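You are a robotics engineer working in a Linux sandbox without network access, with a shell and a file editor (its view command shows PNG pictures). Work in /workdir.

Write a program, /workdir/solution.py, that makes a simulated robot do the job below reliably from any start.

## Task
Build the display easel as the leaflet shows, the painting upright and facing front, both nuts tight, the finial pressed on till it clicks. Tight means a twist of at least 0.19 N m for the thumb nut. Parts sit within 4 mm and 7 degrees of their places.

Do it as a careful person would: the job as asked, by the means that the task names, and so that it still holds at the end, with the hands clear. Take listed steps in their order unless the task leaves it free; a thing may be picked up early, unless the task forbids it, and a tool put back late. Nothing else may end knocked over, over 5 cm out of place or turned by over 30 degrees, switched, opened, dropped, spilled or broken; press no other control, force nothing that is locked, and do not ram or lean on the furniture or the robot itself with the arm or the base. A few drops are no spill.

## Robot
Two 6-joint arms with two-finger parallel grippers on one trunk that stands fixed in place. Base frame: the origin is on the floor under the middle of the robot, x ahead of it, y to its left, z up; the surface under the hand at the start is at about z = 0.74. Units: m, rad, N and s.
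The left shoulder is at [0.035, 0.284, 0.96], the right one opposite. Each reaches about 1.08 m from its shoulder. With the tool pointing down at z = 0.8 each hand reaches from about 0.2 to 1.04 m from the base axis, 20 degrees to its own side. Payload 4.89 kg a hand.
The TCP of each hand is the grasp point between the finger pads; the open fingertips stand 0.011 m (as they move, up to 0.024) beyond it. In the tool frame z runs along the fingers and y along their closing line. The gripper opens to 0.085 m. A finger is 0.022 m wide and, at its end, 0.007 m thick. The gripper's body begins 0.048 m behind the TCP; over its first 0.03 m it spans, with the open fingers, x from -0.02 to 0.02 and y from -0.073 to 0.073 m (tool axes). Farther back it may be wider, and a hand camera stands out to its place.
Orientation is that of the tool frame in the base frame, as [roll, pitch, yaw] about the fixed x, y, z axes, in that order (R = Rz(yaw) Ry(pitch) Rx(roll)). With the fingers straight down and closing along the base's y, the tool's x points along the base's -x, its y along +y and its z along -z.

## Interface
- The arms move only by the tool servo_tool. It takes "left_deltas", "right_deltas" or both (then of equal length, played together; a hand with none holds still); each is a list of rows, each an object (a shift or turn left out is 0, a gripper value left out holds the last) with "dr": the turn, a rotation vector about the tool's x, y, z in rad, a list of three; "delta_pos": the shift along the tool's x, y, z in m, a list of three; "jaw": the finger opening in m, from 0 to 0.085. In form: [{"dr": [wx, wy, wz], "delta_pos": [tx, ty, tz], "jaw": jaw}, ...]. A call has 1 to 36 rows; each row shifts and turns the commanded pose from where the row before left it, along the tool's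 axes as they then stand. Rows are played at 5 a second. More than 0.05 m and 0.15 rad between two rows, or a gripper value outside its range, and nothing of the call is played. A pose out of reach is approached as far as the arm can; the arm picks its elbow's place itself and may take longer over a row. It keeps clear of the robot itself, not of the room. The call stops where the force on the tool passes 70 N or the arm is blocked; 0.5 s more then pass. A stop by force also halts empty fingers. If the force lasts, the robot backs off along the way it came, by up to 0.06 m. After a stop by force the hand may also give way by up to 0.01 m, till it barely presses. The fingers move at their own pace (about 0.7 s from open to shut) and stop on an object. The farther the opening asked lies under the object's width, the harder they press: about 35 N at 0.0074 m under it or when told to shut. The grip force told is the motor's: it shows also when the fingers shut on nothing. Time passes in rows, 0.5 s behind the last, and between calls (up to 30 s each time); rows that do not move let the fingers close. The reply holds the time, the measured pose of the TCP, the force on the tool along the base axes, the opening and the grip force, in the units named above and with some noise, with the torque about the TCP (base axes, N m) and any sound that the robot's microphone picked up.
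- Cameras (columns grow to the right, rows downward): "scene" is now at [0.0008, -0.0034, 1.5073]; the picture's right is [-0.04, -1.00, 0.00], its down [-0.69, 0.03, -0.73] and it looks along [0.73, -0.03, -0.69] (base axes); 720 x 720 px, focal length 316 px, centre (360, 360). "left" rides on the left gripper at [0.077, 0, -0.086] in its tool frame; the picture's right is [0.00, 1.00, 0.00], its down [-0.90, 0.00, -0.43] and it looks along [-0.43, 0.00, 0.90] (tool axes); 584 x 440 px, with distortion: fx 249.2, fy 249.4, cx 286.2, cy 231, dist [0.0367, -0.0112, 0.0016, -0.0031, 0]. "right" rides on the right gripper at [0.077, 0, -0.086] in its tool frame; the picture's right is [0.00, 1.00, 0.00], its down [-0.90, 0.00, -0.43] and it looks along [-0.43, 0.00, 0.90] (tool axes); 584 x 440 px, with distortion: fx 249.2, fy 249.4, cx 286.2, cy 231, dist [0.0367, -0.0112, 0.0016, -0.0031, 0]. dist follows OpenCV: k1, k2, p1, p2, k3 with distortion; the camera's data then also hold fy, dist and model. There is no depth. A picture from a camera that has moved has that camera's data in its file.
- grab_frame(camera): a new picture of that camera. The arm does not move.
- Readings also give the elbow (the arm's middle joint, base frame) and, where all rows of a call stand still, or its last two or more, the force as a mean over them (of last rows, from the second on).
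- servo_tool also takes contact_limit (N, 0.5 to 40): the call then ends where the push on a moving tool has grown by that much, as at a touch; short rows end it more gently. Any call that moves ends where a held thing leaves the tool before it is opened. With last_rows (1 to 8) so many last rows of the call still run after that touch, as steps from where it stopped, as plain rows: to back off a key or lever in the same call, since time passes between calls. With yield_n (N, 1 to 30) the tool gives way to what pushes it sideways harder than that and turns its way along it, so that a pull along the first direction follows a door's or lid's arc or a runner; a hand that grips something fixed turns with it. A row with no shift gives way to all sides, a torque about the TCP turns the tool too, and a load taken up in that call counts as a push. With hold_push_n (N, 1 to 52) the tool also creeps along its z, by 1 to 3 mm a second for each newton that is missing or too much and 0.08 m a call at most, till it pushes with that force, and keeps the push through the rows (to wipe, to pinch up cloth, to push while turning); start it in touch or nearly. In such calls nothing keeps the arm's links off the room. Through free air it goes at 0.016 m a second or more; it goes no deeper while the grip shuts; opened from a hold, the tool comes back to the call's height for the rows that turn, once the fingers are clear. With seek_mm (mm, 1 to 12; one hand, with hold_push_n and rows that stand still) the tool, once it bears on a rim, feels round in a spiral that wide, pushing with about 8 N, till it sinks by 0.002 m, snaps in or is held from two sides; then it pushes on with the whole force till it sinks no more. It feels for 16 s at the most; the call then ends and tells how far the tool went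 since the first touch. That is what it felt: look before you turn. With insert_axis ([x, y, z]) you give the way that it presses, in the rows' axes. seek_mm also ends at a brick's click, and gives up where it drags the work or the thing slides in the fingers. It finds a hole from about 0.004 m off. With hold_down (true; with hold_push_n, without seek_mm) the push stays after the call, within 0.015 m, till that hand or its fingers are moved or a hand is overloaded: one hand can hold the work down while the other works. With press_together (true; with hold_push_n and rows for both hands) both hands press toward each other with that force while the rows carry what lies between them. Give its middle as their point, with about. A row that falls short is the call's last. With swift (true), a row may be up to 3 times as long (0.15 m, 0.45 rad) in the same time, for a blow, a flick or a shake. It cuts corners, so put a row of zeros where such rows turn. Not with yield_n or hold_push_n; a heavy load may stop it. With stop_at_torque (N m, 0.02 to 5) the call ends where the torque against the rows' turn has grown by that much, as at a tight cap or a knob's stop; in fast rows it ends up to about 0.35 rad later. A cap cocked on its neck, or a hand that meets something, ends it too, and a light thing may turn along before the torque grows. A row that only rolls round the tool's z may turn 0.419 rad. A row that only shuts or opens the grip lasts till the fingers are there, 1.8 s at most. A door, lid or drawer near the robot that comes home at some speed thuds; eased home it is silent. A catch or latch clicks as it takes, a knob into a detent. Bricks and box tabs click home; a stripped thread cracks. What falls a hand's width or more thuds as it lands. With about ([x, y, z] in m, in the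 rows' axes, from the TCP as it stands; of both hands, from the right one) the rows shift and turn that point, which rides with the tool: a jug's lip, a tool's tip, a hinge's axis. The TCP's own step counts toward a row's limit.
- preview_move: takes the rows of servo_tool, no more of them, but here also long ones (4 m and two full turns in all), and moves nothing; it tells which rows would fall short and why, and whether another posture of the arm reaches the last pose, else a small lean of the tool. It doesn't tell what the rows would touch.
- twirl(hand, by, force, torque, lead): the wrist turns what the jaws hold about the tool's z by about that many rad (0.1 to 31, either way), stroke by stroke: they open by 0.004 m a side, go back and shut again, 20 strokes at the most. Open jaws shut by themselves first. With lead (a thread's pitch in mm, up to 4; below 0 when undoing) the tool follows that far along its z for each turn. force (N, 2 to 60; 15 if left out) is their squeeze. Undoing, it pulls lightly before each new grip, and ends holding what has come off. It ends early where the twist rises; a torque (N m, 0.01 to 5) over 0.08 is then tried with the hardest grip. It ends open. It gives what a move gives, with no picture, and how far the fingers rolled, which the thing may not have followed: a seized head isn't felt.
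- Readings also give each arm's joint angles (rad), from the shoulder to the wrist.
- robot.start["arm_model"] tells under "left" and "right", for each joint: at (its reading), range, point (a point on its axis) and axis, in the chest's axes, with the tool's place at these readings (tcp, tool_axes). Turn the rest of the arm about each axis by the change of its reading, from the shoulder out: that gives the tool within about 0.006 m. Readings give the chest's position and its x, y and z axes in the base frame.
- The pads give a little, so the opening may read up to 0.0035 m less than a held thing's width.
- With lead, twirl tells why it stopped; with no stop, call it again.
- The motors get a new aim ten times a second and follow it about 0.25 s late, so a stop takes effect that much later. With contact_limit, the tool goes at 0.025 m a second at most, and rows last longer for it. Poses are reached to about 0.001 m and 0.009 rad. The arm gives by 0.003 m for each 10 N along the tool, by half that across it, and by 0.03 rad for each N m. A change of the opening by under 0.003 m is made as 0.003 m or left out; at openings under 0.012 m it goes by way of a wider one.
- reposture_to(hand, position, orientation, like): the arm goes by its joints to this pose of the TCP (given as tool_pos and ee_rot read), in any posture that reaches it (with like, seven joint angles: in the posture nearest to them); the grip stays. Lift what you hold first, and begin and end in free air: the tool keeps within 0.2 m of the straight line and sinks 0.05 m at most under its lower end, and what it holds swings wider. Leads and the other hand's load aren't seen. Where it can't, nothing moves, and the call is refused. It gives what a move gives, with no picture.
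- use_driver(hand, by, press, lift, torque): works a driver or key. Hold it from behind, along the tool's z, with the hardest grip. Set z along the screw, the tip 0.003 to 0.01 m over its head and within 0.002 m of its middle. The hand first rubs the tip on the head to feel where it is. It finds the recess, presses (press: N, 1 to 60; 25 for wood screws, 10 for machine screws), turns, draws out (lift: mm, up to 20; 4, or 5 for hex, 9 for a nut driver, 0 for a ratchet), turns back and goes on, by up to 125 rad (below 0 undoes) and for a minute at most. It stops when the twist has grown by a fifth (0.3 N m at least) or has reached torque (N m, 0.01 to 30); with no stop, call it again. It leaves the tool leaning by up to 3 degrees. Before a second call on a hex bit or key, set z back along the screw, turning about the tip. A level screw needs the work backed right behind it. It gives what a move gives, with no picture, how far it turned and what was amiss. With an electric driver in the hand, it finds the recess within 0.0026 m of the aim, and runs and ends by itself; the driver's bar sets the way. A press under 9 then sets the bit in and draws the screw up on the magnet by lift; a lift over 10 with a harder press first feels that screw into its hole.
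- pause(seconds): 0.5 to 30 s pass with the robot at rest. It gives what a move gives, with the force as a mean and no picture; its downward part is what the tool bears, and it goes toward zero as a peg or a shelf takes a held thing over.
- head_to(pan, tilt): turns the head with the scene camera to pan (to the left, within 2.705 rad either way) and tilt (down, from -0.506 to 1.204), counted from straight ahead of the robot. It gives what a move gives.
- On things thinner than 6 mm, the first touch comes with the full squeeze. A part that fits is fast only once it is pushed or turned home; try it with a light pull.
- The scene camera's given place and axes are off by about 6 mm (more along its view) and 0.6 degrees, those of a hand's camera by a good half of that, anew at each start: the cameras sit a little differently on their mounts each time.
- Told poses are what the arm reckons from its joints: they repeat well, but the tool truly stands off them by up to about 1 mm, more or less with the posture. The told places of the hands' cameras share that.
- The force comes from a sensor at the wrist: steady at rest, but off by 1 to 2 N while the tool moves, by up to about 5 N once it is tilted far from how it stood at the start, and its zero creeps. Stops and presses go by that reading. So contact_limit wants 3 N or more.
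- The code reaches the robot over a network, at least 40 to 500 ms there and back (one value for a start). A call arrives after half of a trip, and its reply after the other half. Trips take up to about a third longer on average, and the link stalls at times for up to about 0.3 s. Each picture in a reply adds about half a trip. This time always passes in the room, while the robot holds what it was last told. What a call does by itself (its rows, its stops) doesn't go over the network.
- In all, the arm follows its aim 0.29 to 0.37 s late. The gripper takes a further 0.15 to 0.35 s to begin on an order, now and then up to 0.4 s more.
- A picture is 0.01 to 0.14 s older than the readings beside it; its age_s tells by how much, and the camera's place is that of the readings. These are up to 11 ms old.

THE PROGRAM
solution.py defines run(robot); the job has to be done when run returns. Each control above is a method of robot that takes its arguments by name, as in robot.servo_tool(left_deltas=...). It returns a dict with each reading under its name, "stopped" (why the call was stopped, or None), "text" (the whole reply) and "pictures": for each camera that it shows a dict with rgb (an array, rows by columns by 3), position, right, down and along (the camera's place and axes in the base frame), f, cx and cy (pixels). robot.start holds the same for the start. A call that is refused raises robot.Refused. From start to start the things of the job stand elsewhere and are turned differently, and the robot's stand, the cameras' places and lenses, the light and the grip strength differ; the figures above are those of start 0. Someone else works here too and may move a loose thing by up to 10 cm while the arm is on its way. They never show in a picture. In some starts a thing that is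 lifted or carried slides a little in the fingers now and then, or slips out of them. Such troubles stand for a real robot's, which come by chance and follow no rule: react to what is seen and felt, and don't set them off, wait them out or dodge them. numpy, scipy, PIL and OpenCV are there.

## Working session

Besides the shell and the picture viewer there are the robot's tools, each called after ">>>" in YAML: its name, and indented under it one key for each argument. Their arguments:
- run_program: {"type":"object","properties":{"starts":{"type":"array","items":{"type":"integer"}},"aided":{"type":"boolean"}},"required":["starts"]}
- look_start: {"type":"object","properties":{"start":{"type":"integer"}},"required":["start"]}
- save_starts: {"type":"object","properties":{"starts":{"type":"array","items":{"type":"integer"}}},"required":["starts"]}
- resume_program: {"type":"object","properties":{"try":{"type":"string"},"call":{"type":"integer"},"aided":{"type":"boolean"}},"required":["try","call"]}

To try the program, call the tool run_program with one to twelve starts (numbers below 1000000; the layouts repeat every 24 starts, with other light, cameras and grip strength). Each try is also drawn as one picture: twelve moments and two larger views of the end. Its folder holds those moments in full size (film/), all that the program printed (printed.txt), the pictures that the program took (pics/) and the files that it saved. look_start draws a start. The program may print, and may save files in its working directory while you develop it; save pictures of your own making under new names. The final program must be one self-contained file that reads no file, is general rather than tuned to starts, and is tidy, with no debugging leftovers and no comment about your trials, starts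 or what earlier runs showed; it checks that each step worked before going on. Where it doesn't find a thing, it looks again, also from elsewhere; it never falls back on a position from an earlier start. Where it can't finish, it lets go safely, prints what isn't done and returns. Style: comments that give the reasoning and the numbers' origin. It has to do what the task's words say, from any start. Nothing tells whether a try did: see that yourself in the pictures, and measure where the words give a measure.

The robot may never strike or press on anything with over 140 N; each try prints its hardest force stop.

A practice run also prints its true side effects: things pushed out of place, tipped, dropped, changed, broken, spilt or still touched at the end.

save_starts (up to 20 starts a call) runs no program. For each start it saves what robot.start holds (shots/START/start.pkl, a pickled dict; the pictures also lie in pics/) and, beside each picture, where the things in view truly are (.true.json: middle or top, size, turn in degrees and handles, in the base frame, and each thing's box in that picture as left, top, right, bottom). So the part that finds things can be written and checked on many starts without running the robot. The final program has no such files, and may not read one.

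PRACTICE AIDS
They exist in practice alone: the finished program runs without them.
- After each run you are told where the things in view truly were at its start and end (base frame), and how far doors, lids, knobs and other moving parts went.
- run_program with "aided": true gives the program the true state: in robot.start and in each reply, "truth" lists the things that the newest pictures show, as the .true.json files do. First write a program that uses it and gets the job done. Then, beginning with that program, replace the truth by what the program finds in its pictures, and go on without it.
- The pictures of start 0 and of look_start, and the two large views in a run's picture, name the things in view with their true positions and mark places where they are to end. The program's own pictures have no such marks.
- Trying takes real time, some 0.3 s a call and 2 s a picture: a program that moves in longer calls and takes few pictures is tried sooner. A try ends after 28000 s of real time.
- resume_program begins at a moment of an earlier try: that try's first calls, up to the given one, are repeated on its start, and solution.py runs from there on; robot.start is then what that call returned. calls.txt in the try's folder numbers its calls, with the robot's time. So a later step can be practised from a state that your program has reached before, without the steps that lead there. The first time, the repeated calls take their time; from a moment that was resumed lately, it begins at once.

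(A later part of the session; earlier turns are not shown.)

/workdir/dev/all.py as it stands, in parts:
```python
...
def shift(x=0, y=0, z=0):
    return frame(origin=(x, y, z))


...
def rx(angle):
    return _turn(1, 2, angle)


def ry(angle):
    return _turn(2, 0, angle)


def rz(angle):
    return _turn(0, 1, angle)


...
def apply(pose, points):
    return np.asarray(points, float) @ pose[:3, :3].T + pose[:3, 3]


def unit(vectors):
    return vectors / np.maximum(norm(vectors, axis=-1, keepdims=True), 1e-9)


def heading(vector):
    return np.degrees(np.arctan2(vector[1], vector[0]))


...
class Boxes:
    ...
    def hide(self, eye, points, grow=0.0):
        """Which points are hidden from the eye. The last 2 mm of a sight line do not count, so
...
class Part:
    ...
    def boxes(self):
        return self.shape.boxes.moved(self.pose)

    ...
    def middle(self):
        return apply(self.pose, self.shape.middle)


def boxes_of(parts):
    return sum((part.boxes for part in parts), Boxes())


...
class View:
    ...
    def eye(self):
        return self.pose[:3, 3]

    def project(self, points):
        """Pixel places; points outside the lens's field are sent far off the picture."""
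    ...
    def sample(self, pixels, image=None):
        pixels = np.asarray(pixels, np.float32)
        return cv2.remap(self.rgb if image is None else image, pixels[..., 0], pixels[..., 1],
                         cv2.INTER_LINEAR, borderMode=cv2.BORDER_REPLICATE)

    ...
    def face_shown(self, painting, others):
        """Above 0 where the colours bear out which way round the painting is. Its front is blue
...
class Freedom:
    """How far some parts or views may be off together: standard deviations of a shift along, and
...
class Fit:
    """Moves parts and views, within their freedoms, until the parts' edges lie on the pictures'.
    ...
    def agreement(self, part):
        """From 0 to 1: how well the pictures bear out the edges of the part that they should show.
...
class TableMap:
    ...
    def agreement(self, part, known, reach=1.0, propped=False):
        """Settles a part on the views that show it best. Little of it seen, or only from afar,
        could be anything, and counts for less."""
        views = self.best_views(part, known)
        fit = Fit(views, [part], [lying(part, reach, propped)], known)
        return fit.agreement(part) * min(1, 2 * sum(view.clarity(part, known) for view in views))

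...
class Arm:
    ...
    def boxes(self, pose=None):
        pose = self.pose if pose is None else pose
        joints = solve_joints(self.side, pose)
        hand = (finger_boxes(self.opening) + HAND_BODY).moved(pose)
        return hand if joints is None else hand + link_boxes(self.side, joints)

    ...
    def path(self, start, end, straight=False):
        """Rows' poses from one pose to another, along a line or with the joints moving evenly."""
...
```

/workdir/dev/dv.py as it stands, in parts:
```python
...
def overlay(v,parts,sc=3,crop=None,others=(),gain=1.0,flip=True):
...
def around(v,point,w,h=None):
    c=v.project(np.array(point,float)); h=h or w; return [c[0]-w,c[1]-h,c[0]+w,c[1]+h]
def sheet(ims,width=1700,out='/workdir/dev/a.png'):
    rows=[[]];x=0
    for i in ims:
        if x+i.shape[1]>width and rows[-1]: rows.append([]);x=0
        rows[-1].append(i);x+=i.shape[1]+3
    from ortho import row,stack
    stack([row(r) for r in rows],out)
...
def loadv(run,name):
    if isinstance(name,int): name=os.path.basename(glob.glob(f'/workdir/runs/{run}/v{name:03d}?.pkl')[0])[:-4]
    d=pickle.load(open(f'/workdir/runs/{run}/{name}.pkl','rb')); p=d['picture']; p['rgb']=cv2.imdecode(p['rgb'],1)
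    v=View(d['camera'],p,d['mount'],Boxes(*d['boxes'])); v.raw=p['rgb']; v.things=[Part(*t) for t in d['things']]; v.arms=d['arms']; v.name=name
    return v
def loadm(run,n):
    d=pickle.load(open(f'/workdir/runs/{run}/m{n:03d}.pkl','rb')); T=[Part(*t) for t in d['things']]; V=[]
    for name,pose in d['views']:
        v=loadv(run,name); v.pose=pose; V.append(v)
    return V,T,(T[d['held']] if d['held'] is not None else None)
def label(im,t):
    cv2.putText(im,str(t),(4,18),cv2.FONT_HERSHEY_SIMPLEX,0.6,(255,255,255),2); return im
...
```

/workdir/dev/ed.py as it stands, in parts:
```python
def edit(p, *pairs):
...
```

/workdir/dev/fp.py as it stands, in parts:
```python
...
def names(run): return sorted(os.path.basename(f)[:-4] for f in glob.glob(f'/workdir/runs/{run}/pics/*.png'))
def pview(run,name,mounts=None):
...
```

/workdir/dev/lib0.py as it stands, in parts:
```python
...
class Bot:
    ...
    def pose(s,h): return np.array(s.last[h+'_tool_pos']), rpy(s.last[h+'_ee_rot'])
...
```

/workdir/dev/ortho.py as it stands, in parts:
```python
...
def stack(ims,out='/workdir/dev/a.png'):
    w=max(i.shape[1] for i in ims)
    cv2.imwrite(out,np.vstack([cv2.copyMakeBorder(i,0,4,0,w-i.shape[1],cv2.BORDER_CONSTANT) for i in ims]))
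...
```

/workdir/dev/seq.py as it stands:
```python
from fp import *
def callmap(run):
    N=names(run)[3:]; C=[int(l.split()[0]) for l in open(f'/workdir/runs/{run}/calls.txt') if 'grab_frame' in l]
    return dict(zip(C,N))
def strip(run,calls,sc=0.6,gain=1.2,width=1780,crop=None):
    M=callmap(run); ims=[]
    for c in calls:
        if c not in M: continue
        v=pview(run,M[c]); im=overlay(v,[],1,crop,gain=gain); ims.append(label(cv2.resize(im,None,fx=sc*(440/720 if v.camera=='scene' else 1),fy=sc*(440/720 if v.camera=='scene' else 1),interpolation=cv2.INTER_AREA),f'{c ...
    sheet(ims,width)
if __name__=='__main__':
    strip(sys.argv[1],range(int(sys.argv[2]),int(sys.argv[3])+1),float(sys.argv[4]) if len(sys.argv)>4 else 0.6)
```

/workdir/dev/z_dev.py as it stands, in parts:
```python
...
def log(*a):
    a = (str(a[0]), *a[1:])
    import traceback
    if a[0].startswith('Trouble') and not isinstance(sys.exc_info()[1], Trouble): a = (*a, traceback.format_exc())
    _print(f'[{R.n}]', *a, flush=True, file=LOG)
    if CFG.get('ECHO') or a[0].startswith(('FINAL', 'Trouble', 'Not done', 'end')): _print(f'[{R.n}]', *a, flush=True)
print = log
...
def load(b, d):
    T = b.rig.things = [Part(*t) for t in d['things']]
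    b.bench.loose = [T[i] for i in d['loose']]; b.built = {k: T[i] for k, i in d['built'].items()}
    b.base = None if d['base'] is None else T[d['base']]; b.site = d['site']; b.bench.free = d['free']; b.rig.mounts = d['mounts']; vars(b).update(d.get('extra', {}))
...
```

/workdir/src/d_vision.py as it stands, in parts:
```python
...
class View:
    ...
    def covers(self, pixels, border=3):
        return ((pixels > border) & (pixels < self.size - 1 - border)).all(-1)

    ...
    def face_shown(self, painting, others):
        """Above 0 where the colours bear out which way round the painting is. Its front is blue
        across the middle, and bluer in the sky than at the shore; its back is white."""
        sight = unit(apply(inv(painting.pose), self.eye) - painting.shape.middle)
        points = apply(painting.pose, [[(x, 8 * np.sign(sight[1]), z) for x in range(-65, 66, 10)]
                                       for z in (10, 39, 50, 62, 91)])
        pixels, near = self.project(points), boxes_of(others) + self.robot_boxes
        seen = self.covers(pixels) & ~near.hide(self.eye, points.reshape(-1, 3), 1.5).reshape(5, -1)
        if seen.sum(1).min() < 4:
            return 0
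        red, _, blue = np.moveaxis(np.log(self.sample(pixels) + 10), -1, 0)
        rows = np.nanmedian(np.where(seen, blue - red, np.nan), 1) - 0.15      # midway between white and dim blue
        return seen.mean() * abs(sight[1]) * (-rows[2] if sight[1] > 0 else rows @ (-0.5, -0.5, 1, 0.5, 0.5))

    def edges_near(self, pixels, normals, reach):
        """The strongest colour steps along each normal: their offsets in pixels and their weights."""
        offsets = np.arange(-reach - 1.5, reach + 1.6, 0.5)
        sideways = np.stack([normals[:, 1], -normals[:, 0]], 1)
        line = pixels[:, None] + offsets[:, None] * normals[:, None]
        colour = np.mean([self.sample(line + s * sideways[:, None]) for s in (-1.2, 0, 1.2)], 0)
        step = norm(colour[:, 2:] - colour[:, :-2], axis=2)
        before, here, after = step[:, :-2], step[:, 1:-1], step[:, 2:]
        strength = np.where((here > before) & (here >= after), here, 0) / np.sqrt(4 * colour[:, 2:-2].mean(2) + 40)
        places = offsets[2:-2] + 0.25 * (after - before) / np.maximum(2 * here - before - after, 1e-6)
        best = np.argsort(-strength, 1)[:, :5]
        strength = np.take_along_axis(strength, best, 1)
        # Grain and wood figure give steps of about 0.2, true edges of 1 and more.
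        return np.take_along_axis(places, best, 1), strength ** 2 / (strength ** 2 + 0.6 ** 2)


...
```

```bash
cd /workdir/dev; cat t9.py; echo ------; cat t10.py; echo -----; cat dv.py; echo ----; cat fp.py | head -120; ls ../runs | tail -50
```

```text
from dv import *
import warnings; warnings.filterwarnings("ignore")
def merits(p,V,T):
    O=[t for t in T if t is not p]; m=shift(*p.shape.middle)
    return np.array([sum(v.face_shown(Part('painting',p.pose@m@t@inv(m)),O) for v in V) for t in (np.eye(4),rz(180),ry(180),rx(180))])
A={'survey':[],'line':[]}
for run in sorted(glob.glob('/workdir/runs/02[346]_*')+glob.glob('/workdir/runs/030_*')):
    run=os.path.basename(run)
    if not os.path.exists(f'/workdir/runs/{run}/s_survey.pkl'): continue
    d=pickle.load(open(f'/workdir/runs/{run}/s_survey.pkl','rb')); T=[Part(*t) for t in d['things'] if t[0] not in('holder','rest')]; p=[t for t in T if t.kind=='painting']
    if not p: continue
    p=p[0]
    if p.pose[0,1]<0: p.pose=p.pose@rz(180)
    V=[loadv(run,os.path.basename(f)[:-4]) for f in sorted(glob.glob(f'/workdir/runs/{run}/v0[01]??.pkl'))]; V=[v for v in V if not v.things]
    for v in V: v.pose=v.pose@d['mounts'][v.camera]
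    if V: m=merits(p,V,T); A['survey'].append((round(m[0]-m[1:].max(),2),run))
    if os.path.exists(f'/workdir/runs/{run}/s_ledge.pkl'):
        c0=pickle.load(open(f'/workdir/runs/{run}/s_ledge.pkl','rb'))['call']
        for f in sorted(glob.glob(f'/workdir/runs/{run}/m*.pkl')):
            n=int(os.path.basename(f)[1:-4])
            if c0<n<c0+60:
                V,T,H=loadm(run,n)
                if H and H.kind=='painting':
                    m=merits(H,V,T); A['line'].append((round(m[0]-m[1:].max(),2),run)); break
for k,a in A.items(): print(k,len(a),[(float(x),r) for x,r in sorted(a)[:5]])
for run,c in(('041_start3',(90,92,94,96,98,100)),('041_start12',(37,39,41,43,45,47))):
    V=[loadv(run,n) for n in c]; T=[t for t in V[0].things if t.kind!='painting']
    for k in (4,6):
        t=time.time(); tm=TableMap(V[:k],[]); p=tm.find('painting',T,True); print(run,p.middle,heading(p.pose[:,0]).round(),p.pose[2,:3],round(tm.agreement(p,T),2),round(time.time()-t))
------
from seq import *
# the front look of each 040 run: find the left-hand views that look along +x at the held painting
def merits(p,V,T):
    O=[t for t in T if t is not p]; m=shift(*p.shape.middle)
    return np.array([sum(v.face_shown(Part('painting',p.pose@m@t@inv(m)),O) for v in V) for t in (np.eye(4),rz(180),ry(180),rx(180))])
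ims=[]
for s in (135,136,138,139,140,141,142,143,144):
    run=f'040_start{s}'; N=names(run)
    for i,n in enumerate(N):
        j=json.load(open(f'/workdir/runs/{run}/pics/{n}.json')); a=np.array(j['along']); e=np.array(j['position'])*1000
        if 'left' in n and a[0]>0.8 and e[0]<580 and 850<e[2]<960 and abs(e[1])<200:
            v=pview(run,n); best=[]
            ax=Rotation.from_rotvec([0,0,0]); c=e+200*(np.array(j['along'])*np.cos(np.radians(5))+np.array(j['down'])*np.sin(np.radians(-5)))
            p=Part('painting',shift(*c+(0,0,14))@rz(-90)@rx(-7)); f=Fit([v],[p],[Freedom([p],(8,8,8,1,2,1),p.pose)])
            print(s,n,round(f.agreement(p),2),merits(p,[v],[])); ims.append(cv2.resize(overlay(v,[p],1),None,fx=.6,fy=.6)); break
sheet(ims,1780)
-----
import sys,glob,pickle,time,os
sys.path.insert(0,'/workdir/dev')
if os.path.exists('/workdir/dev/a.png'): os.remove('/workdir/dev/a.png')
_src=''.join(open(_f).read() for _f in sorted(glob.glob('/workdir/src/[a-y]_*.py'))); open('/workdir/dev/all.py','w').write(_src)
exec(compile(_src,'/workdir/dev/all.py','exec'))
np.set_printoptions(precision=2, suppress=True, linewidth=200)
def rpose(r,h): return frame(Rotation.from_euler('xyz',r[h+'_ee_rot']).as_matrix(),np.array(r[h+'_tool_pos'])*1000)
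def oldview(run,name,mounts=None):
    f=glob.glob(f'/workdir/runs/{run}/snap_{name}_*.pkl')[0]; cam=f[:-4].split('_')[-1]
    d=pickle.load(open(f,'rb')); r=d['reply']; B=Boxes()
    if 'left_tool_pos' in r:
        for h in('left','right'): B=B+(finger_boxes(r[h+'_grip_width']*1000)+HAND_BODY).moved(rpose(r,h))
    v=View(cam,d,np.eye(4) if mounts is None else mounts[cam],B); v.reply=r; v.raw=d['rgb']; v.name=name
    return v
KIND={'easel base':'base','easel upright':'upright','easel mast':'mast','ledge peg':'peg','easel ledge':'ledge','lighthouse painting':'painting','canvas clamp':'clamp','easel top rail':'rail','thumb nut':'nut','mast finial':'finial'}
def truepart(t):
    k=KIND.get(t['name']) or ('holder' if t['size'][:2]==[0.1,0.06] else 'rest' if t['size'][:2]==[0.09,0.032] else None)
    if k is None: return None
    R=rz(t['yaw'])
    if k in('upright','mast') and t['tilt']>45: R=R@rx(-90)
    M=shift(*np.array(t['centre'])*1000)@R@shift(*-SHAPES[k].middle)
    if k=='rest': M[2,3]=740
    return Part(k,M)
def trueparts(s):
    from layouts import things
    return [p for p in map(truepart,things(s%24)) if p]
def overlay(v,parts,sc=3,crop=None,others=(),gain=1.0,flip=True):
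    im=v.raw if hasattr(v,'raw') else v.rgb
    im=cv2.resize(np.clip(np.asarray(im,float)[:,:,::-1]*gain,0,255).astype(np.uint8),None,fx=sc,fy=sc,interpolation=cv2.INTER_CUBIC)
    allp=[]
    for p in parts:
        P,W=v.edges_of(p,list(parts)+list(others))
        if len(P)==0: continue
        for a in v.project(P):
            cv2.circle(im,tuple(np.rint(((a+0.5)*sc-0.5)*8).astype(int).tolist()),8,(0,255,0),-1,cv2.LINE_AA,3); allp.append(a)
    if crop is not None:
        if np.isscalar(crop): a=np.array(allp); crop=[*(a.min(0)-crop),*(a.max(0)+crop)] if len(a) else [0,0,999,999]
        x0,y0,x1,y1=[max(0,int(c*sc)) for c in crop]; im=im[y0:y1,x0:x1]
    if flip and v.camera!='scene': im=im[::-1,::-1]
    return np.ascontiguousarray(im)
def around(v,point,w,h=None):
    c=v.project(np.array(point,float)); h=h or w; return [c[0]-w,c[1]-h,c[0]+w,c[1]+h]
def sheet(ims,width=1700,out='/workdir/dev/a.png'):
    rows=[[]];x=0
    for i in ims:
        if x+i.shape[1]>width and rows[-1]: rows.append([]);x=0
        rows[-1].append(i);x+=i.shape[1]+3
    from ortho import row,stack
    stack([row(r) for r in rows],out)
def err(a,b):
    d=difference(a.pose@shift(*a.shape.middle),b.pose@shift(*b.shape.middle)); return np.r_[b.middle-a.middle,a.pose[:3,:3]@d[3:]]
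def why(rig,arm,pose,opening,things):
    j=solve_joints(arm.side,pose)
    if joint_margin(j)<0: return f'reach {j}'
    out=[]
    for nm,B in (('fing',finger_boxes(opening).moved(pose)),('body',HAND_BODY.moved(pose)),('link',link_boxes(arm.side,j))):
        g=[(B.gap(t.boxes),t.kind) for t in things]+[(B.gap(TABLE_BOX),'table')]
        out.append('%s %.0f %s'%(nm,*min(g)))
    return f'm{joint_margin(j):.0f} '+', '.join(out)
def top(things,arms=(),out='/workdir/dev/a.png'):
    im=np.full((800,1500,3),255,np.uint8)
    def dr(B,c):
        for C in B.corners(): cv2.polylines(im,[cv2.convexHull(np.rint(np.c_[750-C[:,1],1250-C[:,0]]).astype(np.int32))],True,c,1)
    for t in things: dr(t.boxes,(0,0,0))
    for B in arms: dr(B,(0,0,255))
    cv2.imwrite(out,im)
def loadv(run,name):
    if isinstance(name,int): name=os.path.basename(glob.glob(f'/workdir/runs/{run}/v{name:03d}?.pkl')[0])[:-4]
    d=pickle.load(open(f'/workdir/runs/{run}/{name}.pkl','rb')); p=d['picture']; p['rgb']=cv2.imdecode(p['rgb'],1)
    v=View(d['camera'],p,d['mount'],Boxes(*d['boxes'])); v.raw=p['rgb']; v.things=[Part(*t) for t in d['things']]; v.arms=d['arms']; v.name=name
    return v
def loadm(run,n):
    d=pickle.load(open(f'/workdir/runs/{run}/m{n:03d}.pkl','rb')); T=[Part(*t) for t in d['things']]; V=[]
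    for name,pose in d['views']:
        v=loadv(run,name); v.pose=pose; V.append(v)
    return V,T,(T[d['held']] if d['held'] is not None else None)
def label(im,t):
    cv2.putText(im,str(t),(4,18),cv2.FONT_HERSHEY_SIMPLEX,0.6,(255,255,255),2); return im
def showm(run,ns,sc=1.0,w=None,gain=1.0,width=1760,pt=None):
    ims=[]
    for n in ns:
        V,T,H=loadm(run,n)
        for v in V: ims.append(label(overlay(v,T,sc,None if w is None else around(v,H.pose[:3,3] if pt is None else pt,w),gain=gain),f'{n} {v.name}'))
    sheet(ims,width)
def showv(run,ns,sc=1.0,w=None,gain=1.0,width=1760,pt=None,ov=False):
    ims=[]
    for n in ns:
        v=loadv(run,n); ims.append(label(overlay(v,v.things if ov else [],sc,None if w is None else around(v,pt,w),gain=gain),v.name))
    sheet(ims,width)
def loads(run,name):
    from mock import Mock
    d=pickle.load(open(f'/workdir/runs/{run}/s_{name}.pkl','rb')); b=Builder(Mock(0))
    T = b.rig.things = [Part(*t) for t in d['things']]
    b.bench.loose = [T[i] for i in d['loose']]; b.built = {k: T[i] for k, i in d['built'].items()}
    b.base = None if d['base'] is None else T[d['base']]; b.site = d['site']; b.bench.free = d['free']; b.rig.mounts = d['mounts']
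    for a in b.rig.arms: a.pose=a.home
    return b
def report(b):
    for st in STEPS:
        if st.name in b.built: print(st.name,difference(b.base.pose@st.seat,b.built[st.name].pose))
def loadstate(run,name,view=None):
    """checkpoint, with things and arms as in a later view"""
    b=loads(run,name)
    if view is not None:
        v=loadv(run,view); T=b.rig.things
        for t in v.things:
            c=min([u for u in T if u.kind==t.kind and not getattr(u,'_s',0)],key=lambda u:norm(u.middle-t.middle)); c.pose=t.pose; c._s=1
        for a,(P,o,h) in zip(b.rig.arms,v.arms): a.pose=P; a.opening=o; b.rig.robot.P[a.side]=P
    return b
def explain(b,p,n=6):
    from collections import Counter
    gs=list(grasps_at(b.rig.arms,p.kind,p.pose)); ar=b.rig.obstacles([p]); ok=[g for g in gs if has_room(g,p.kind,g.picking(p.pose),ar)]
    print(p.kind,p.middle,'heading',heading(p.pose[:,0]).round(),'reach',len(gs),'room',len(ok))
    T=[t for t in b.rig.things if t is not p]
    for g in sorted(gs,key=lambda g:-min(g.arm.clearance(t,g.hold.opening,ar) for t in g.picking(p.pose)))[:n]:
        print('  ',g.arm.side,[h is g.hold for h in HOLDS[p.kind]].index(True),g.tool(p.pose)[:3,2],[why(b.rig,g.arm,t,g.hold.opening,T) for t in g.picking(p.pose)[:2]])
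    return ok
----
# views from a final build's pics folder
from dv import *
from mock import Mock
import json,warnings; warnings.filterwarnings("ignore")
def names(run): return sorted(os.path.basename(f)[:-4] for f in glob.glob(f'/workdir/runs/{run}/pics/*.png'))
def pview(run,name,mounts=None):
    p=json.load(open(f'/workdir/runs/{run}/pics/{name}.json')); p['rgb']=cv2.imread(f'/workdir/runs/{run}/pics/{name}.png')[:,:,::-1].copy(); cam=name.split('_')[1]
    v=View(cam,p,np.eye(4),Boxes()); B=Boxes()
    for side in('left','right'):
        a=Arm(side); a.opening=85; a.pose=v.pose@inv(CAMERA_IN_TOOL) if side==cam else a.home if name[:3]!='000' else None
        if a.pose is None:
            q=json.load(open(f'/workdir/runs/{run}/pics/000_{side}.json')); q['rgb']=p['rgb']; a.pose=View(side,q,np.eye(4),Boxes()).pose@inv(CAMERA_IN_TOOL)
        B=B+a.boxes()
    v.robot_boxes=B; v.raw=p['rgb']; v.name=name
    if mounts: v.pose=v.pose@mounts[cam]
    return v
def surveyed(run):
    f=f'/tmp/sv_{run}.pkl'; b=Builder(Mock(0))
    if os.path.exists(f):
        b.rig.mounts,T=pickle.load(open(f,'rb')); b.rig.things=[Part(*t) for t in T]; return b
    V=[pview(run,n) for n in names(run)[:11]]
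    b.rig.view=lambda c,p=None: [v for v in V[:3] if v.camera==c][0]; b.bench.look_round=lambda *a: V[3:]
    b.bench.survey(); b.bench.map_table(); pickle.dump((b.rig.mounts,[(t.kind,t.pose) for t in b.rig.things]),open(f,'wb')); return b
def easel(b,x,y,yaw,n):
    B=Part('base',shift(x,y,740)@rz(yaw)); done=[s.kind for s in STEPS[:n]]+['base']
    b.rig.things=[t for t in b.rig.things if t.kind not in done]+[B]+[Part(s.kind,B.pose@s.seat) for s in STEPS[:n]]
def craft(run,name,call,x,y,yaw,n,views=(),moved={}):
    """a checkpoint for the dev build, from a final build's pictures"""
    b=surveyed(run); done=[s.kind for s in STEPS[:n]]+['base']; T=list(b.rig.things)
    for k in done: T.remove(next(t for t in T if t.kind==k))
    for t in T:
        if t.kind in moved: t.pose=resting(t.kind,RESTS.get(t.kind,FLAT)[0],*moved[t.kind])
    loose=[t for t in T if t.kind in HOLDS]
    b.base=Part('base',shift(x,y,740)@rz(yaw)); b.built={s.name:Part(s.kind,b.base.pose@s.seat) for s in STEPS[:n]}
    T+=[b.base,*b.built.values()]; b.rig.things=T
    for vs in views: b.measure([pview(run,v,b.rig.mounts) for v in vs])
    report(b); free=(GRID_X>600)&(GRID_X<1100)&(abs(GRID_Y)<550)
    pickle.dump(dict(call=call,things=[(t.kind,t.pose) for t in T],loose=[T.index(p) for p in loose],built={k:T.index(p) for k,p in b.built.items()},base=T.index(b.base),site=b.base.pose,free=free,mounts=b.rig.mounts),open(f'/workdir/runs/{run}/s_{name}.pkl','wb'))
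    return b
029_start39
030_start46
030_start47
030_start49
030_start50
030_start51
030_start52
030_start66
030_start69
031_start69
032_start101
032_start102
032_start103
032_start104
032_start105
032_start106
032_start107
032_start108
032_start109
032_start110
032_start111
032_start112
033_start125
033_start126
033_start127
033_start128
033_start129
033_start130
033_start131
033_start132
033_start133
033_start134
034_start134
035_start134
036_start134
037_start134
038_start134
039_start131
040_start135
040_start136
040_start137
040_start138
040_start139
040_start140
040_start141
040_start142
040_start143
040_start144
041_start12
041_start3
```

```bash
cd /workdir/dev; export OMP_NUM_THREADS=1 OPENBLAS_NUM_THREADS=1; cat > t11.py <<'E'
from seq import *
out=[]; ims=[]
for s in (135,136,138,139,140,141,142,143,144):
    run=f'040_start{s}'; N=names(run)
    for i,n in enumerate(N):
        j=json.load(open(f'/workdir/runs/{run}/pics/{n}.json')); a=np.array(j['along']); e=np.array(j['position'])*1000
        if 'left' in n and a[0]>0.8 and e[0]<580 and 850<e[2]<960 and abs(e[1])<200:
            v=pview(run,n)
            c=e+200*(np.array(j['along'])*np.cos(np.radians(5))+np.array(j['down'])*np.sin(np.radians(-5)))
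            p=Part('painting',shift(*c+(0,0,14))@rz(-90)@rx(-7)); f=Fit([v],[p],[Freedom([p],(8,8,8,1,2,1),p.pose)])
            if f.agreement(p)>0.4: out.append((run,n,p.pose)); break
for run in sorted(glob.glob('/workdir/runs/02[346]_*')+glob.glob('/workdir/runs/030_*')):
    run=os.path.basename(run)
    if os.path.exists(f'/workdir/runs/{run}/s_ledge.pkl'):
        c0=pickle.load(open(f'/workdir/runs/{run}/s_ledge.pkl','rb'))['call']
        for f in sorted(glob.glob(f'/workdir/runs/{run}/m*.pkl')):
            n=int(os.path.basename(f)[1:-4])
            if c0<n<c0+60:
                V,T,H=loadm(run,n)
                if H and H.kind=='painting': out.append((run,n,None)); break
pickle.dump(out,open('/tmp/paint.pkl','wb'))
X,Z=np.meshgrid(np.arange(-80,80,.7),np.arange(105,-4,-.7))
for run,n,P in out:
    if P is None: V,T,H=loadm(run,n); v=V[-1]; P=H.pose
    else: v=pview(run,n)
    ims.append(label(np.clip(v.sample(v.project(apply(P,np.stack([X,0*X-8,Z],-1))))[:,:,::-1],0,255).astype(np.uint8).copy(),run[-8:]))
sheet(ims,1650)
E
python t11.py
```

```text
(no output)
```

View /workdir/dev/a.png

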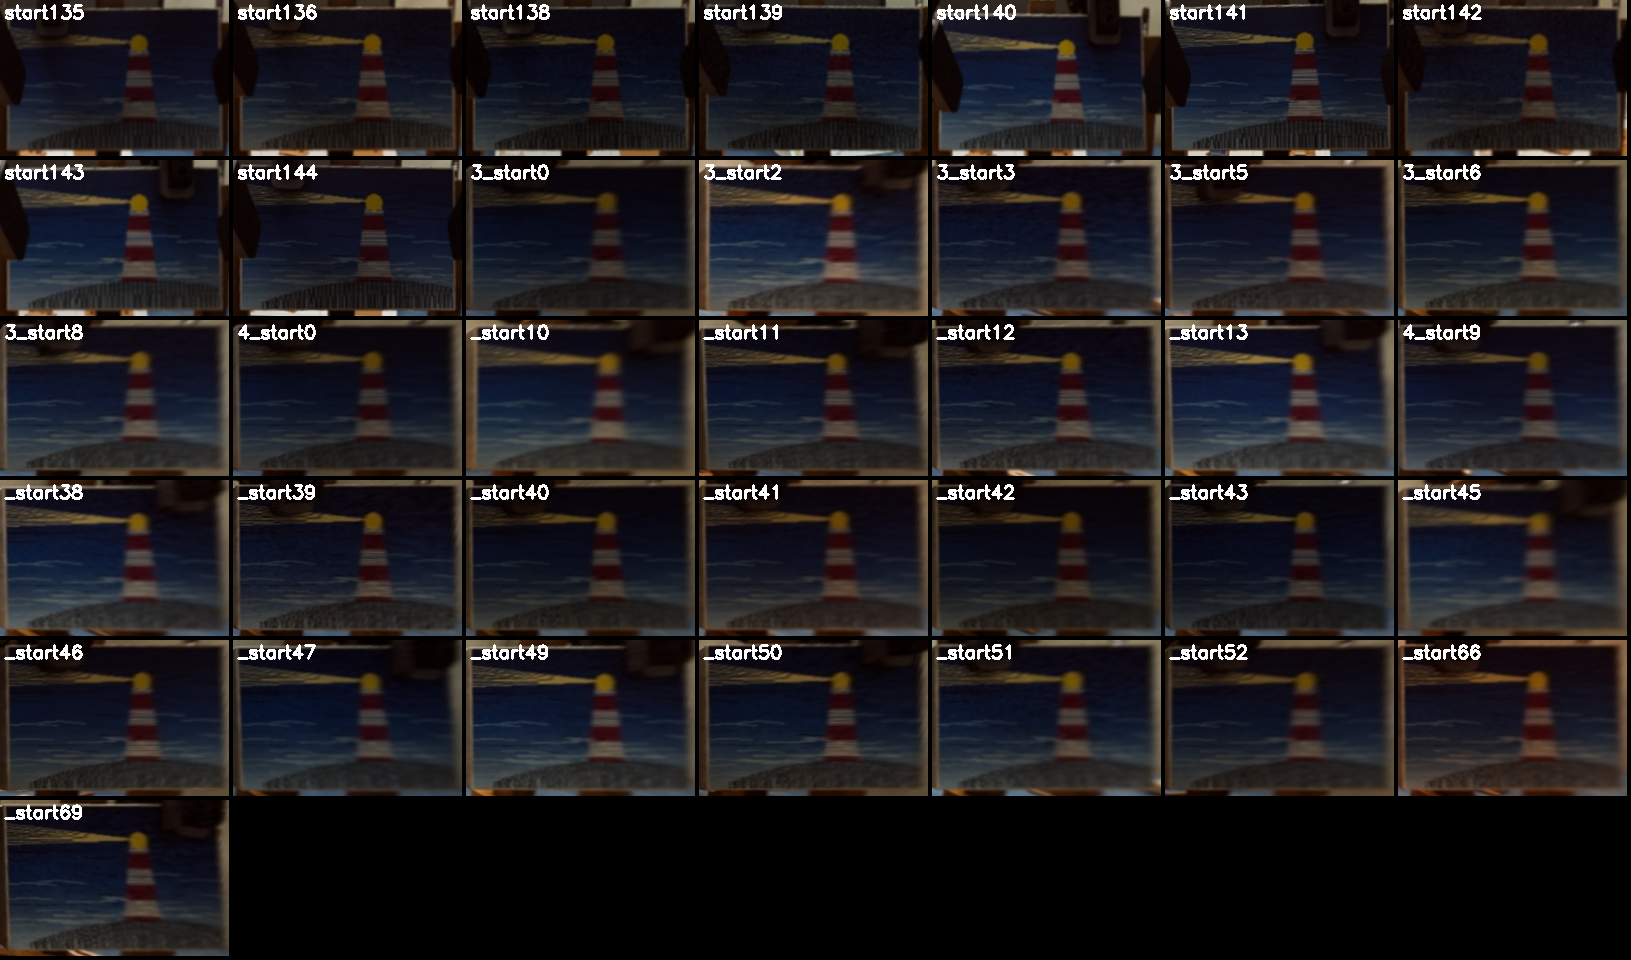

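```bash
cd /workdir/dev; export OMP_NUM_THREADS=1 OPENBLAS_NUM_THREADS=1; cat ed.py; python - <<'E'
from ed import edit
edit('/workdir/src/d_vision.py',
(('''        """Above 0 where the colours bear out which way round the painting is.''','''    def edges_near('''),
'''        """Above 0 where the colours bear out which way round the painting is. Its back is white; its
        front is blue, but for the red and white lighthouse 18 mm right of the middle."""
        sight = unit(apply(inv(painting.pose), self.eye) - painting.shape.middle)
        points = apply(painting.pose, [[(x, 8 * np.sign(sight[1]), z) for z in range(26, 77, 5)]
                                       for x in (-45, -18, 18, 45)])
        pixels, near = self.project(points), boxes_of(others) + self.robot_boxes
        seen = self.covers(pixels) & ~near.hide(self.eye, points.reshape(-1, 3), 1.5).reshape(4, -1)
        if seen.sum(1).min() < 3:
            return 0
        red, _, blue = np.moveaxis(np.log(self.sample(pixels) + 10), -1, 0)
        columns = np.nanmean(np.where(seen, blue - red, np.nan), 1) - 0.15     # midway between white and dim blue
        return seen.mean() * abs(sight[1]) * columns @ ((-0.5, 0, 0, -0.5) if sight[1] > 0 else (0.5, 1, -1, 0.5))

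'''))
E
grep -n -A16 "def face_shown" ../src/d_vision.py; python t9.py; sed -i 's/f=Fit(\[v\],\[p\],\[Freedom(\[p\],(8,8,8,1,2,1),p.pose)\])$/f=Fit([v],[p],[Freedom([p],(8,8,8,1,2,1),p.pose)])\n            if f.agreement(p)<0.4: continue/' t10.py; python t10.py
```

```text
def edit(p, *pairs):
    s=open(p).read()
    for a,b in pairs:
        if isinstance(a,tuple):
            i=s.index(a[0]); j=s.index(a[1],i) if a[1] else len(s); s=s[:i]+b+s[j:]
        else:
            assert s.count(a)==1,(p,a,s.count(a)); s=s.replace(a,b)
    open(p,'w').write(s)
82:    def face_shown(self, painting, others):
83-        """Above 0 where the colours bear out which way round the painting is. Its back is white; its
84-        front is blue, but for the red and white lighthouse 18 mm right of the middle."""
85-        sight = unit(apply(inv(painting.pose), self.eye) - painting.shape.middle)
86-        points = apply(painting.pose, [[(x, 8 * np.sign(sight[1]), z) for z in range(26, 77, 5)]
87-                                       for x in (-45, -18, 18, 45)])
88-        pixels, near = self.project(points), boxes_of(others) + self.robot_boxes
89-        seen = self.covers(pixels) & ~near.hide(self.eye, points.reshape(-1, 3), 1.5).reshape(4, -1)
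90-        if seen.sum(1).min() < 3:
91-            return 0
92-        red, _, blue = np.moveaxis(np.log(self.sample(pixels) + 10), -1, 0)
93-        columns = np.nanmean(np.where(seen, blue - red, np.nan), 1) - 0.15     # midway between white and dim blue
94-        return seen.mean() * abs(sight[1]) * columns @ ((-0.5, 0, 0, -0.5) if sight[1] > 0 else (0.5, 1, -1, 0.5))
95-
96-    def edges_near(self, pixels, normals, reach):
97-        """The strongest colour steps along each normal: their offsets in pixels and their weights."""
98-        offsets = np.arange(-reach - 1.5, reach + 1.6, 0.5)
survey 32 [(0.0, '023_start5'), (1.74, '023_start8'), (2.53, '030_start46'), (2.99, '023_start0'), (3.0, '024_start0')]
line 27 [(1.62, '030_start66'), (1.92, '026_start41'), (1.93, '030_start52'), (2.05, '026_start42'), (2.18, '023_start5')]
041_start3 [ 809.41 -447.22  748.05] -109.0 [ 0.   -1.    0.03] 0.72 9
041_start3 [ 807.85 -447.32  748.08] -109.0 [-0.   -1.   -0.01] 0.66 14
041_start12 [ 756.87 -245.31  748.38] 150.0 [-0.    1.    0.01] 0.82 8
041_start12 [ 756.96 -245.26  748.62] 150.0 [ 0.    1.   -0.01] 0.71 11
135 337_left 0.8 [ 1.17 -0.2  -0.73 -0.21]
136 328_left 0.85 [ 1.31 -0.2  -0.88 -0.19]
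138 348_left 0.9 [ 1.36 -0.25 -0.82 -0.26]
139 344_left 0.87 [ 1.39 -0.29 -0.77 -0.29]
140 386_left 0.71 [ 1.42 -0.36 -0.77 -0.33]
141 390_left 0.88 [ 1.43 -0.33 -0.77 -0.31]
142 322_left 0.81 [ 1.17 -0.12 -0.88 -0.12]
143 343_left 0.78 [ 1.75 -0.39 -0.91 -0.39]
144 327_left 0.91 [ 1.33 -0.3  -0.69 -0.3 ]
```

```bash
cd /workdir/dev; export OMP_NUM_THREADS=1 OPENBLAS_NUM_THREADS=1; cat > t12.py <<'E'
from dv import *
import warnings; warnings.filterwarnings("ignore")
for run in ('023_start5','023_start8'):
    d=pickle.load(open(f'/workdir/runs/{run}/s_survey.pkl','rb')); T=[Part(*t) for t in d['things'] if t[0] not in('holder','rest')]; p=[t for t in T if t.kind=='painting'][0]
    if p.pose[0,1]<0: p.pose=p.pose@rz(180)
    print(p.middle,heading(p.pose[:,0]))
    V=[loadv(run,os.path.basename(f)[:-4]) for f in sorted(glob.glob(f'/workdir/runs/{run}/v0[01]??.pkl'))]; V=[v for v in V if not v.things]
    m=shift(*p.shape.middle); O=[t for t in T if t is not p]; ims=[]
    for v in V:
        v.pose=v.pose@d['mounts'][v.camera]
        print(v.name,np.array([v.face_shown(Part('painting',p.pose@m@t@inv(m)),O) for t in (np.eye(4),rz(180),ry(180),rx(180))]))
        ims.append(label(overlay(v,[p],1.5,around(v,p.middle,90)),v.name))
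    if run=='023_start5': sheet(ims,1700)
E
python t12.py
```

```text
[1032.49 -340.4   796.25] -117.18724400049605
v000l [0 0 0 0]
v000r [0 0 0 0]
v000s [0 0 0 0]
v002l [0 0 0 0]Traceback (most recent call last):
  File "/workdir/dev/t12.py", line 12, in <module>
    ims.append(label(overlay(v,[p],1.5,around(v,p.middle,90)),v.name))
               ~~~~~^^^^^^^^^^^^^^^^^^^^^^^^^^^^^^^^^^^^^^^^^^^^^^^^^
  File "/workdir/dev/dv.py", line 78, in label
    cv2.putText(im,str(t),(4,18),cv2.FONT_HERSHEY_SIMPLEX,0.6,(255,255,255),2); return im
    ~~~~~~~~~~~^^^^^^^^^^^^^^^^^^^^^^^^^^^^^^^^^^^^^^^^^^^^^^^^^^^^^^^^^^^^^^^
cv2.error: OpenCV(4.12.0) :-1: error: (-5:Bad argument) in function 'putText'
> Overload resolution failed:
>  - Layout of the output array img is incompatible with cv::Mat
>  - Expected Ptr<cv::UMat> for argument 'img'
```

```bash
cd /workdir/dev; export OMP_NUM_THREADS=1 OPENBLAS_NUM_THREADS=1; sed -i '/ims.append/d;/sheet(ims/d' t12.py; cat >> t12.py <<'E'
        sight = unit(apply(inv(p.pose), v.eye) - p.shape.middle)
        P=apply(p.pose, [[(x, 8 * np.sign(sight[1]), z) for z in range(26, 77, 5)] for x in (-45, -18, 18, 45)])
        print('   ',v.covers(v.project(P)).sum(1),[o.kind for o in O if o.boxes.hide(v.eye,P.reshape(-1,3),1.5).any()],v.robot_boxes.hide(v.eye,P.reshape(-1,3),1.5).sum())
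E
python t12.py
```

```text
[1032.49 -340.4   796.25] -117.18724400049605
v000l [0 0 0 0]
    [11 11  5  0] [] 11
v000r [0 0 0 0]
    [11 11 11 11] [] 44
v000s [0 0 0 0]
    [11 11 11 11] [] 11
v002l [0 0 0 0]
    [0 0 0 0] [] 0
v004l [0 0 0 0]
    [9 7 4 2] [] 44
v006l [0 0 0 0]
    [0 0 0 0] [] 0
v009r [0 0 0 0]
    [11 11 11 11] [] 17
v011r [0 0 0 0]
    [11 11 11  0] [] 0
v013r [0 0 0 0]
    [11 11 11 11] [] 11
[1037.38 -276.43  797.58] -69.96316597796888
v000l [0 0 0 0]
    [0 0 0 0] [] 0
v000r [0 0 0 0]
    [11 11  9  8] [] 44
v000s [0 0 0 0]
    [11 11 11 11] [] 44
v002l [0 0 0 0]
    [0 0 0 0] [] 0
v004l [0 0 0 0]
    [11 11  8  5] [] 44
v006l [0 0 0 0]
    [0 0 0 0] [] 0
v009r [0 0 0 0]
    [11 11 11 11] [] 24
v011r [ 1.36 -0.49 -0.38 -0.49]
    [11 11 11 11] [] 0
v013r [0 0 0 0]
    [11 11 11 11] [] 19
```

```bash
cd /workdir/dev; export OMP_NUM_THREADS=1 OPENBLAS_NUM_THREADS=1; python - <<'E'
from ed import edit
edit('/workdir/src/d_vision.py',
(('''        if seen.sum(1).min() < 3:''','''    def edges_near('''),
'''        red, _, blue = np.moveaxis(np.log(self.sample(pixels) + 10), -1, 0)
        columns = (seen * (blue - red - 0.15)).mean(1)      # 0.15 lies midway between white and dim blue
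        return abs(sight[1]) * (-columns.sum() / 2 if sight[1] > 0 else columns @ (0.5, 1, -1, 0.5))

'''))
E
python t9.py;  python t10.py; cat mock.py; cat mc.py; cat mr.py
```

```text
survey 32 [(2.63, '023_start8'), (3.35, '030_start46'), (3.97, '023_start0'), (3.99, '024_start0'), (4.29, '024_start11')]
line 27 [(0.72, '030_start66'), (1.21, '026_start41'), (1.36, '030_start52'), (1.39, '026_start42'), (1.66, '026_start40')]
041_start3 [ 809.41 -447.22  748.05] -109.0 [ 0.   -1.    0.03] 0.72 9
041_start3 [ 807.85 -447.32  748.08] -109.0 [-0.   -1.   -0.01] 0.66 14
041_start12 [ 756.87 -245.31  748.38] 150.0 [-0.    1.    0.01] 0.82 8
041_start12 [ 756.96 -245.26  748.62] -30.0 [-0.    1.    0.01] 0.71 11
135 337_left 0.8 [ 1.17  0.11 -0.73  0.09]
136 328_left 0.85 [ 1.34  0.24 -0.9   0.22]
138 348_left 0.9 [ 1.36  0.07 -0.82  0.05]
139 344_left 0.87 [ 1.39 -0.01 -0.77 -0.03]
140 386_left 0.71 [ 1.43 -0.16 -0.77 -0.15]
141 390_left 0.88 [ 1.47 -0.11 -0.81 -0.11]
142 322_left 0.81 [ 1.17  0.35 -0.88  0.33]
143 343_left 0.78 [ 1.75 -0.2  -0.91 -0.22]
144 327_left 0.91 [ 1.33 -0.01 -0.69 -0.03]
from dv import *
import warnings; warnings.filterwarnings("ignore")
class Mock:
    class Refused(Exception): pass
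    def __init__(s,seed):
        s.start=pickle.load(open(f'/workdir/shots/{seed}/start.pkl','rb')); s.P={h:rpose(s.start,h) for h in('left','right')}; s.w={'left':85.,'right':85.}; s.t=0; s.width=0
    def reply(s):
        r={'stopped':None}
        for h in s.P:
            r[h+'_tool_pos']=s.P[h][:3,3]/1000; r[h+'_ee_rot']=Rotation.from_matrix(s.P[h][:3,:3]).as_euler('xyz'); r[h+'_grip_width']=s.w[h]/1000; r[h+'_wrist_force']=r[h+'_mean force']=r[h+'_ft_torque']=np.zeros(3)
        return r
    def servo_tool(s,left_deltas=(),right_deltas=(),**k):
        for h,rows in(('left',left_deltas),('right',right_deltas)):
            for r in rows:
                d=np.r_[np.array(r.get('delta_pos',[0,0,0]))*1000,np.degrees(r.get('dr',[0,0,0]))]
                assert norm(d[:3])<=50 and norm(d[3:])<=8.59,d
                s.P[h]=s.P[h]@twist(d); s.t+=0.2
                if 'jaw' in r: s.w[h]=r['jaw']*1000 or s.width
        s.t+=0.7
        return s.reply()
    def pause(s,**k): return s.reply()
    def twirl(s,**k): return s.reply()
class MV:
    def tip_shown(s,p): return 1
    def face_shown(s,p,o): return 0
def true_scene(seed):
    P=[p for p in trueparts(seed) if p.kind not in('holder','rest')]
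    pa=[p for p in P if p.kind=='painting'][0]; pg=[p for p in P if p.kind=='peg']; m=(pg[0].pose+pg[1].pose)/2
    for p in P:
        if p.kind not in STANDS: p.pose[2,3]+=TABLE-p.boxes.corners()[...,2].min()
    F=[Part('holder',shift(*pa.pose[:2,3],740)@rz(heading(pa.pose[:,0]))),Part('rest',shift(*(m@shift(y=-22))[:2,3],740)@rz(heading(m[:,0])))]
    return P,F
def main(seed):
  if 1:
    t=time.time(); R=Mock(seed); b=Builder(R); P,F=true_scene(seed); b.rig.things=P+F; b.bench.loose=list(P); b.bench.free=(GRID_X>600)&(abs(GRID_Y)<600)
    log=[]
    class FF:
        def agreement(s,p): return 1
    b.rig.view=lambda c,picture=None: MV(); b.bench.still_there=lambda p,v,r: True; import dv; dv.Fit=lambda *a,**k: FF(); b.measure=lambda *a,**k: FF()
    pick=b.bench.take_hold
    def pk(part,g):
        R.width=g.hold.width; T=g.tool(part.pose); tilt=np.degrees(np.arcsin(T[2,0]*-1))
        log.append(f"{part.kind[:3]}{'' if b.base else '*'}:{g.arm.side[0]}{[h is g.hold for h in HOLDS[part.kind]].index(True)},{heading(T[:,1])-90:.0f},{tilt:.0f}"+(f',l{g.lean}' if g.lean else '')); pick(part,g)
    b.bench.take_hold=pk
    pin=b.put_in_nut; b.put_in_nut=lambda st,arm: (b.rig.park(b.rig.other(arm)),True)[1]; b.tighten=b.press_home=b.check=lambda *a: True
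    aim=b.rig.aim
    def am(arm,pt,az,el,*a,**k):
        v=aim(arm,pt,az,el,*a,**k); c=apply(arm.pose,CAMERA_IN_TOOL[:3,3]); d=pt-c; e=(heading(d)-az,np.degrees(np.arcsin(-d[2]/norm(d)))-el,norm(d)-200)
        if v is None: log.append('NOAIM')
        elif abs(e[0])+abs(e[1])+e[2]/3>5 and not a: log.append('(%.0f,%.0f,%.0f)'%e)
        return v
    b.rig.aim=am
    try:
        list(b.bench.look_round(b.rig.arms,LOOKOUTS[:4]))
        b.place_base(); b.rig.park(*b.rig.arms); b.fetch_outliers()
        for st in STEPS:
            if st.kind=='finial': b.snug_pegs()
            b.install(st)
    except Trouble as e: log.append('!!!! '+str(e))
    print(seed,b.site[:2,3],' '.join(log),f'sim {R.t:.0f} cpu {time.time()-t:.0f}',flush=True)
    return b
if __name__=='__main__':
  for seed in map(int,sys.argv[1:]): main(seed)
# displacement Monte Carlo: shift the part about to be used and see whether a plan remains
from mock import *
import dv, copy
def make(seed,rng):
    R=Mock(seed); b=Builder(R); P,F=true_scene(seed)
    for p in P: p.pose=shift(*rng.normal(0,1,2),0)@shift(*p.middle)@rz(rng.normal(0,1))@shift(*-p.middle)@p.pose
    b.rig.things=P+F+[Part('leaflet',shift(1150,0,740)@rz(-90))]; b.bench.loose=list(P); b.bench.free=(GRID_X>600)&(abs(GRID_Y)<600)
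    return b
class FF:
    def agreement(s,p): return 1
dv.Fit=lambda *a,**k: FF(); Rig.view=lambda s,c,picture=None:MV(); Bench.still_there=lambda *a:True; Builder.measure=lambda *a,**k: FF()
Builder.tighten=Builder.press_home=Builder.check=lambda *a:True; Builder.put_in_nut=lambda s,st,arm:(s.rig.park(s.rig.other(arm)),True)[1]
_pick=Bench.take_hold
def pk(s,part,g): s.rig.robot.width=g.hold.width; _pick(s,part,g)
Bench.take_hold=pk
def _stroke(s,part,start,moves,yaws,_d=Bench.stroke):
    m=part.middle; pressing=moves[-1][2]<1; way=moves[-1]*(1,1,0)
    if not _d(s,part,start,moves,yaws): return False
    if pressing: part.pose=shift(*way)@part.pose
    else:
        c=part.boxes.corners().reshape(-1,3); w=unit(way); h,t=np.ptp(c[:,2]),np.ptp(c@w)
        part.pose=resting(part.kind,np.eye(4),*(m+w*(h+t)/2)[:2],heading(part.pose[:,0]))
    print('  dragged' if pressing else '  tipped',part.kind,m.round(),(part.middle-m).round(),end=' '); return True
Bench.stroke=_stroke
_le=Bench.lift_off_edge
def le(s,p): s.rig.robot.width=16; _le(s,p); print('stood',p.middle.round(),p.pose[2,:3].round(),end=' ')
Bench.lift_off_edge=le
def _lose(s,part): pass
Bench.lose=_lose
def clone(b):
    st=b.rig.robot.start; memo={id(st):st}
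    for sh in SHAPES.values(): memo[id(sh)]=sh
    for hs in HOLDS.values():
        for h in hs: memo[id(h)]=h
    return copy.deepcopy(b,memo)
def displace(b,kind,rng):
    p=rng.choice(b.bench.of_kind(kind)); others=boxes_of(t for t in b.rig.things if t is not p)
    for _ in range(100):
        a=rng.uniform(0,360); q=Part(kind,shift(*rz(a)[:3,0]*rng.uniform(50,100))@p.pose)
        if kind=='peg': q.pose=resting('peg',RESTS['peg'][0],*q.middle[:2],heading(q.pose[:,0]))
        if q.boxes.gap(others)>8 and b.bench.free[covered([q],5)].all() and q.middle[0]<1080: p.pose=q.pose; return p
def tryit(b,seed,name,kind,f,rng,K):
    for k in range(K):
        c=clone(b); p=displace(c,kind,rng)
        if p is None: continue
        if kind in('upright','peg','nut') and name!='base':
            pass
        snap=pickle.dumps((name,[(t.kind,t.pose) for t in c.rig.things],[c.rig.things.index(x) for x in c.bench.loose],{n:c.rig.things.index(x) for n,x in c.built.items()},c.site,c.rig.things.index(p))); m=p.middle; h=heading(p.pose[:,0]); t=time.time()
        try: f(c); print('ok',seed,name,f'{time.time()-t:.0f}',flush=True)
        except Trouble as e:
            print('FAIL',seed,name,k,m.round(),round(h),e,f'{time.time()-t:.0f}s',flush=True); open(f'/workdir/dev/fails/{seed}_{name.replace(" ","")}_{k}.pkl','wb').write(snap)
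def restore(f):
    name,T,loose,built,site,ip=pickle.load(open(f'/workdir/dev/fails/{f}.pkl','rb')); b=make(0,np.random.default_rng(0)); T=b.rig.things=[Part(*t) for t in T]; b.bench.loose=[T[i] for i in loose]; b.built={k:T[i] for k,i in built.items()}; b.site=site
    if name!='base': b.base=[t for t in T if t.kind=='base'][0]
    for a in b.rig.arms: a.pose=b.rig.robot.P[a.side]=a.home
    return b,T[ip],name
if __name__=='__main__':
  os.makedirs('/workdir/dev/fails',exist_ok=True); K=int(sys.argv[1])
  for seed in map(int,sys.argv[2:]):
    rng=np.random.default_rng(seed); b=make(seed,rng)
    try:
        b.rig.park(*b.rig.arms)
        tryit(b,seed,'base','base',lambda c:c.attempt(c.place_base),rng,K)
        b.place_base(); b.fetch_outliers()
        for st in STEPS:
            if st.name in('mast','right upright','left peg','ledge','clamp','rail','right nut','finial'): tryit(b,seed,st.name,st.kind,lambda c:c.attempt(c.install,st),rng,K)
            if st.kind=='finial': b.snug_pegs()
            b.install(st)
    except Trouble as e: print('FAIL plain',seed,e,flush=True)
# every rest of every top part, at a few places
import mc
from mc import *
dv.PATIENCE=4
RI=[0]
def displace(b,kind,rng):
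    p=rng.choice(b.bench.of_kind(kind)); others=boxes_of(t for t in b.rig.things if t is not p)
    for _ in range(400):
        c=np.array([810,220*np.sign(p.middle[1])])+rng.normal(0,60,2)
        q=Part(kind,resting(kind,RESTS[kind][RI[0]],*c,rng.uniform(0,360)))
        if q.boxes.gap(others)>1 and b.bench.free[covered([q],5)].all() and q.middle[0]<1080: p.pose=q.pose; print('  rest',RI[0],end=' '); return p
mc.displace=displace
names=sys.argv[1].split(','); K=int(sys.argv[2])
for seed in map(int,sys.argv[3:]):
    rng=np.random.default_rng(seed); b=make(seed,rng)
    b.rig.park(*b.rig.arms); b.place_base(); b.fetch_outliers()
    for st in STEPS:
        if st.name.split()[-1] in names and st.name!='left nut':
            for RI[0] in range(1,len(RESTS[st.kind])): tryit(b,seed,st.name,st.kind,lambda c:c.attempt(c.install,st),rng,K)
        if st.kind=='finial': b.snug_pegs()
        b.install(st)
```

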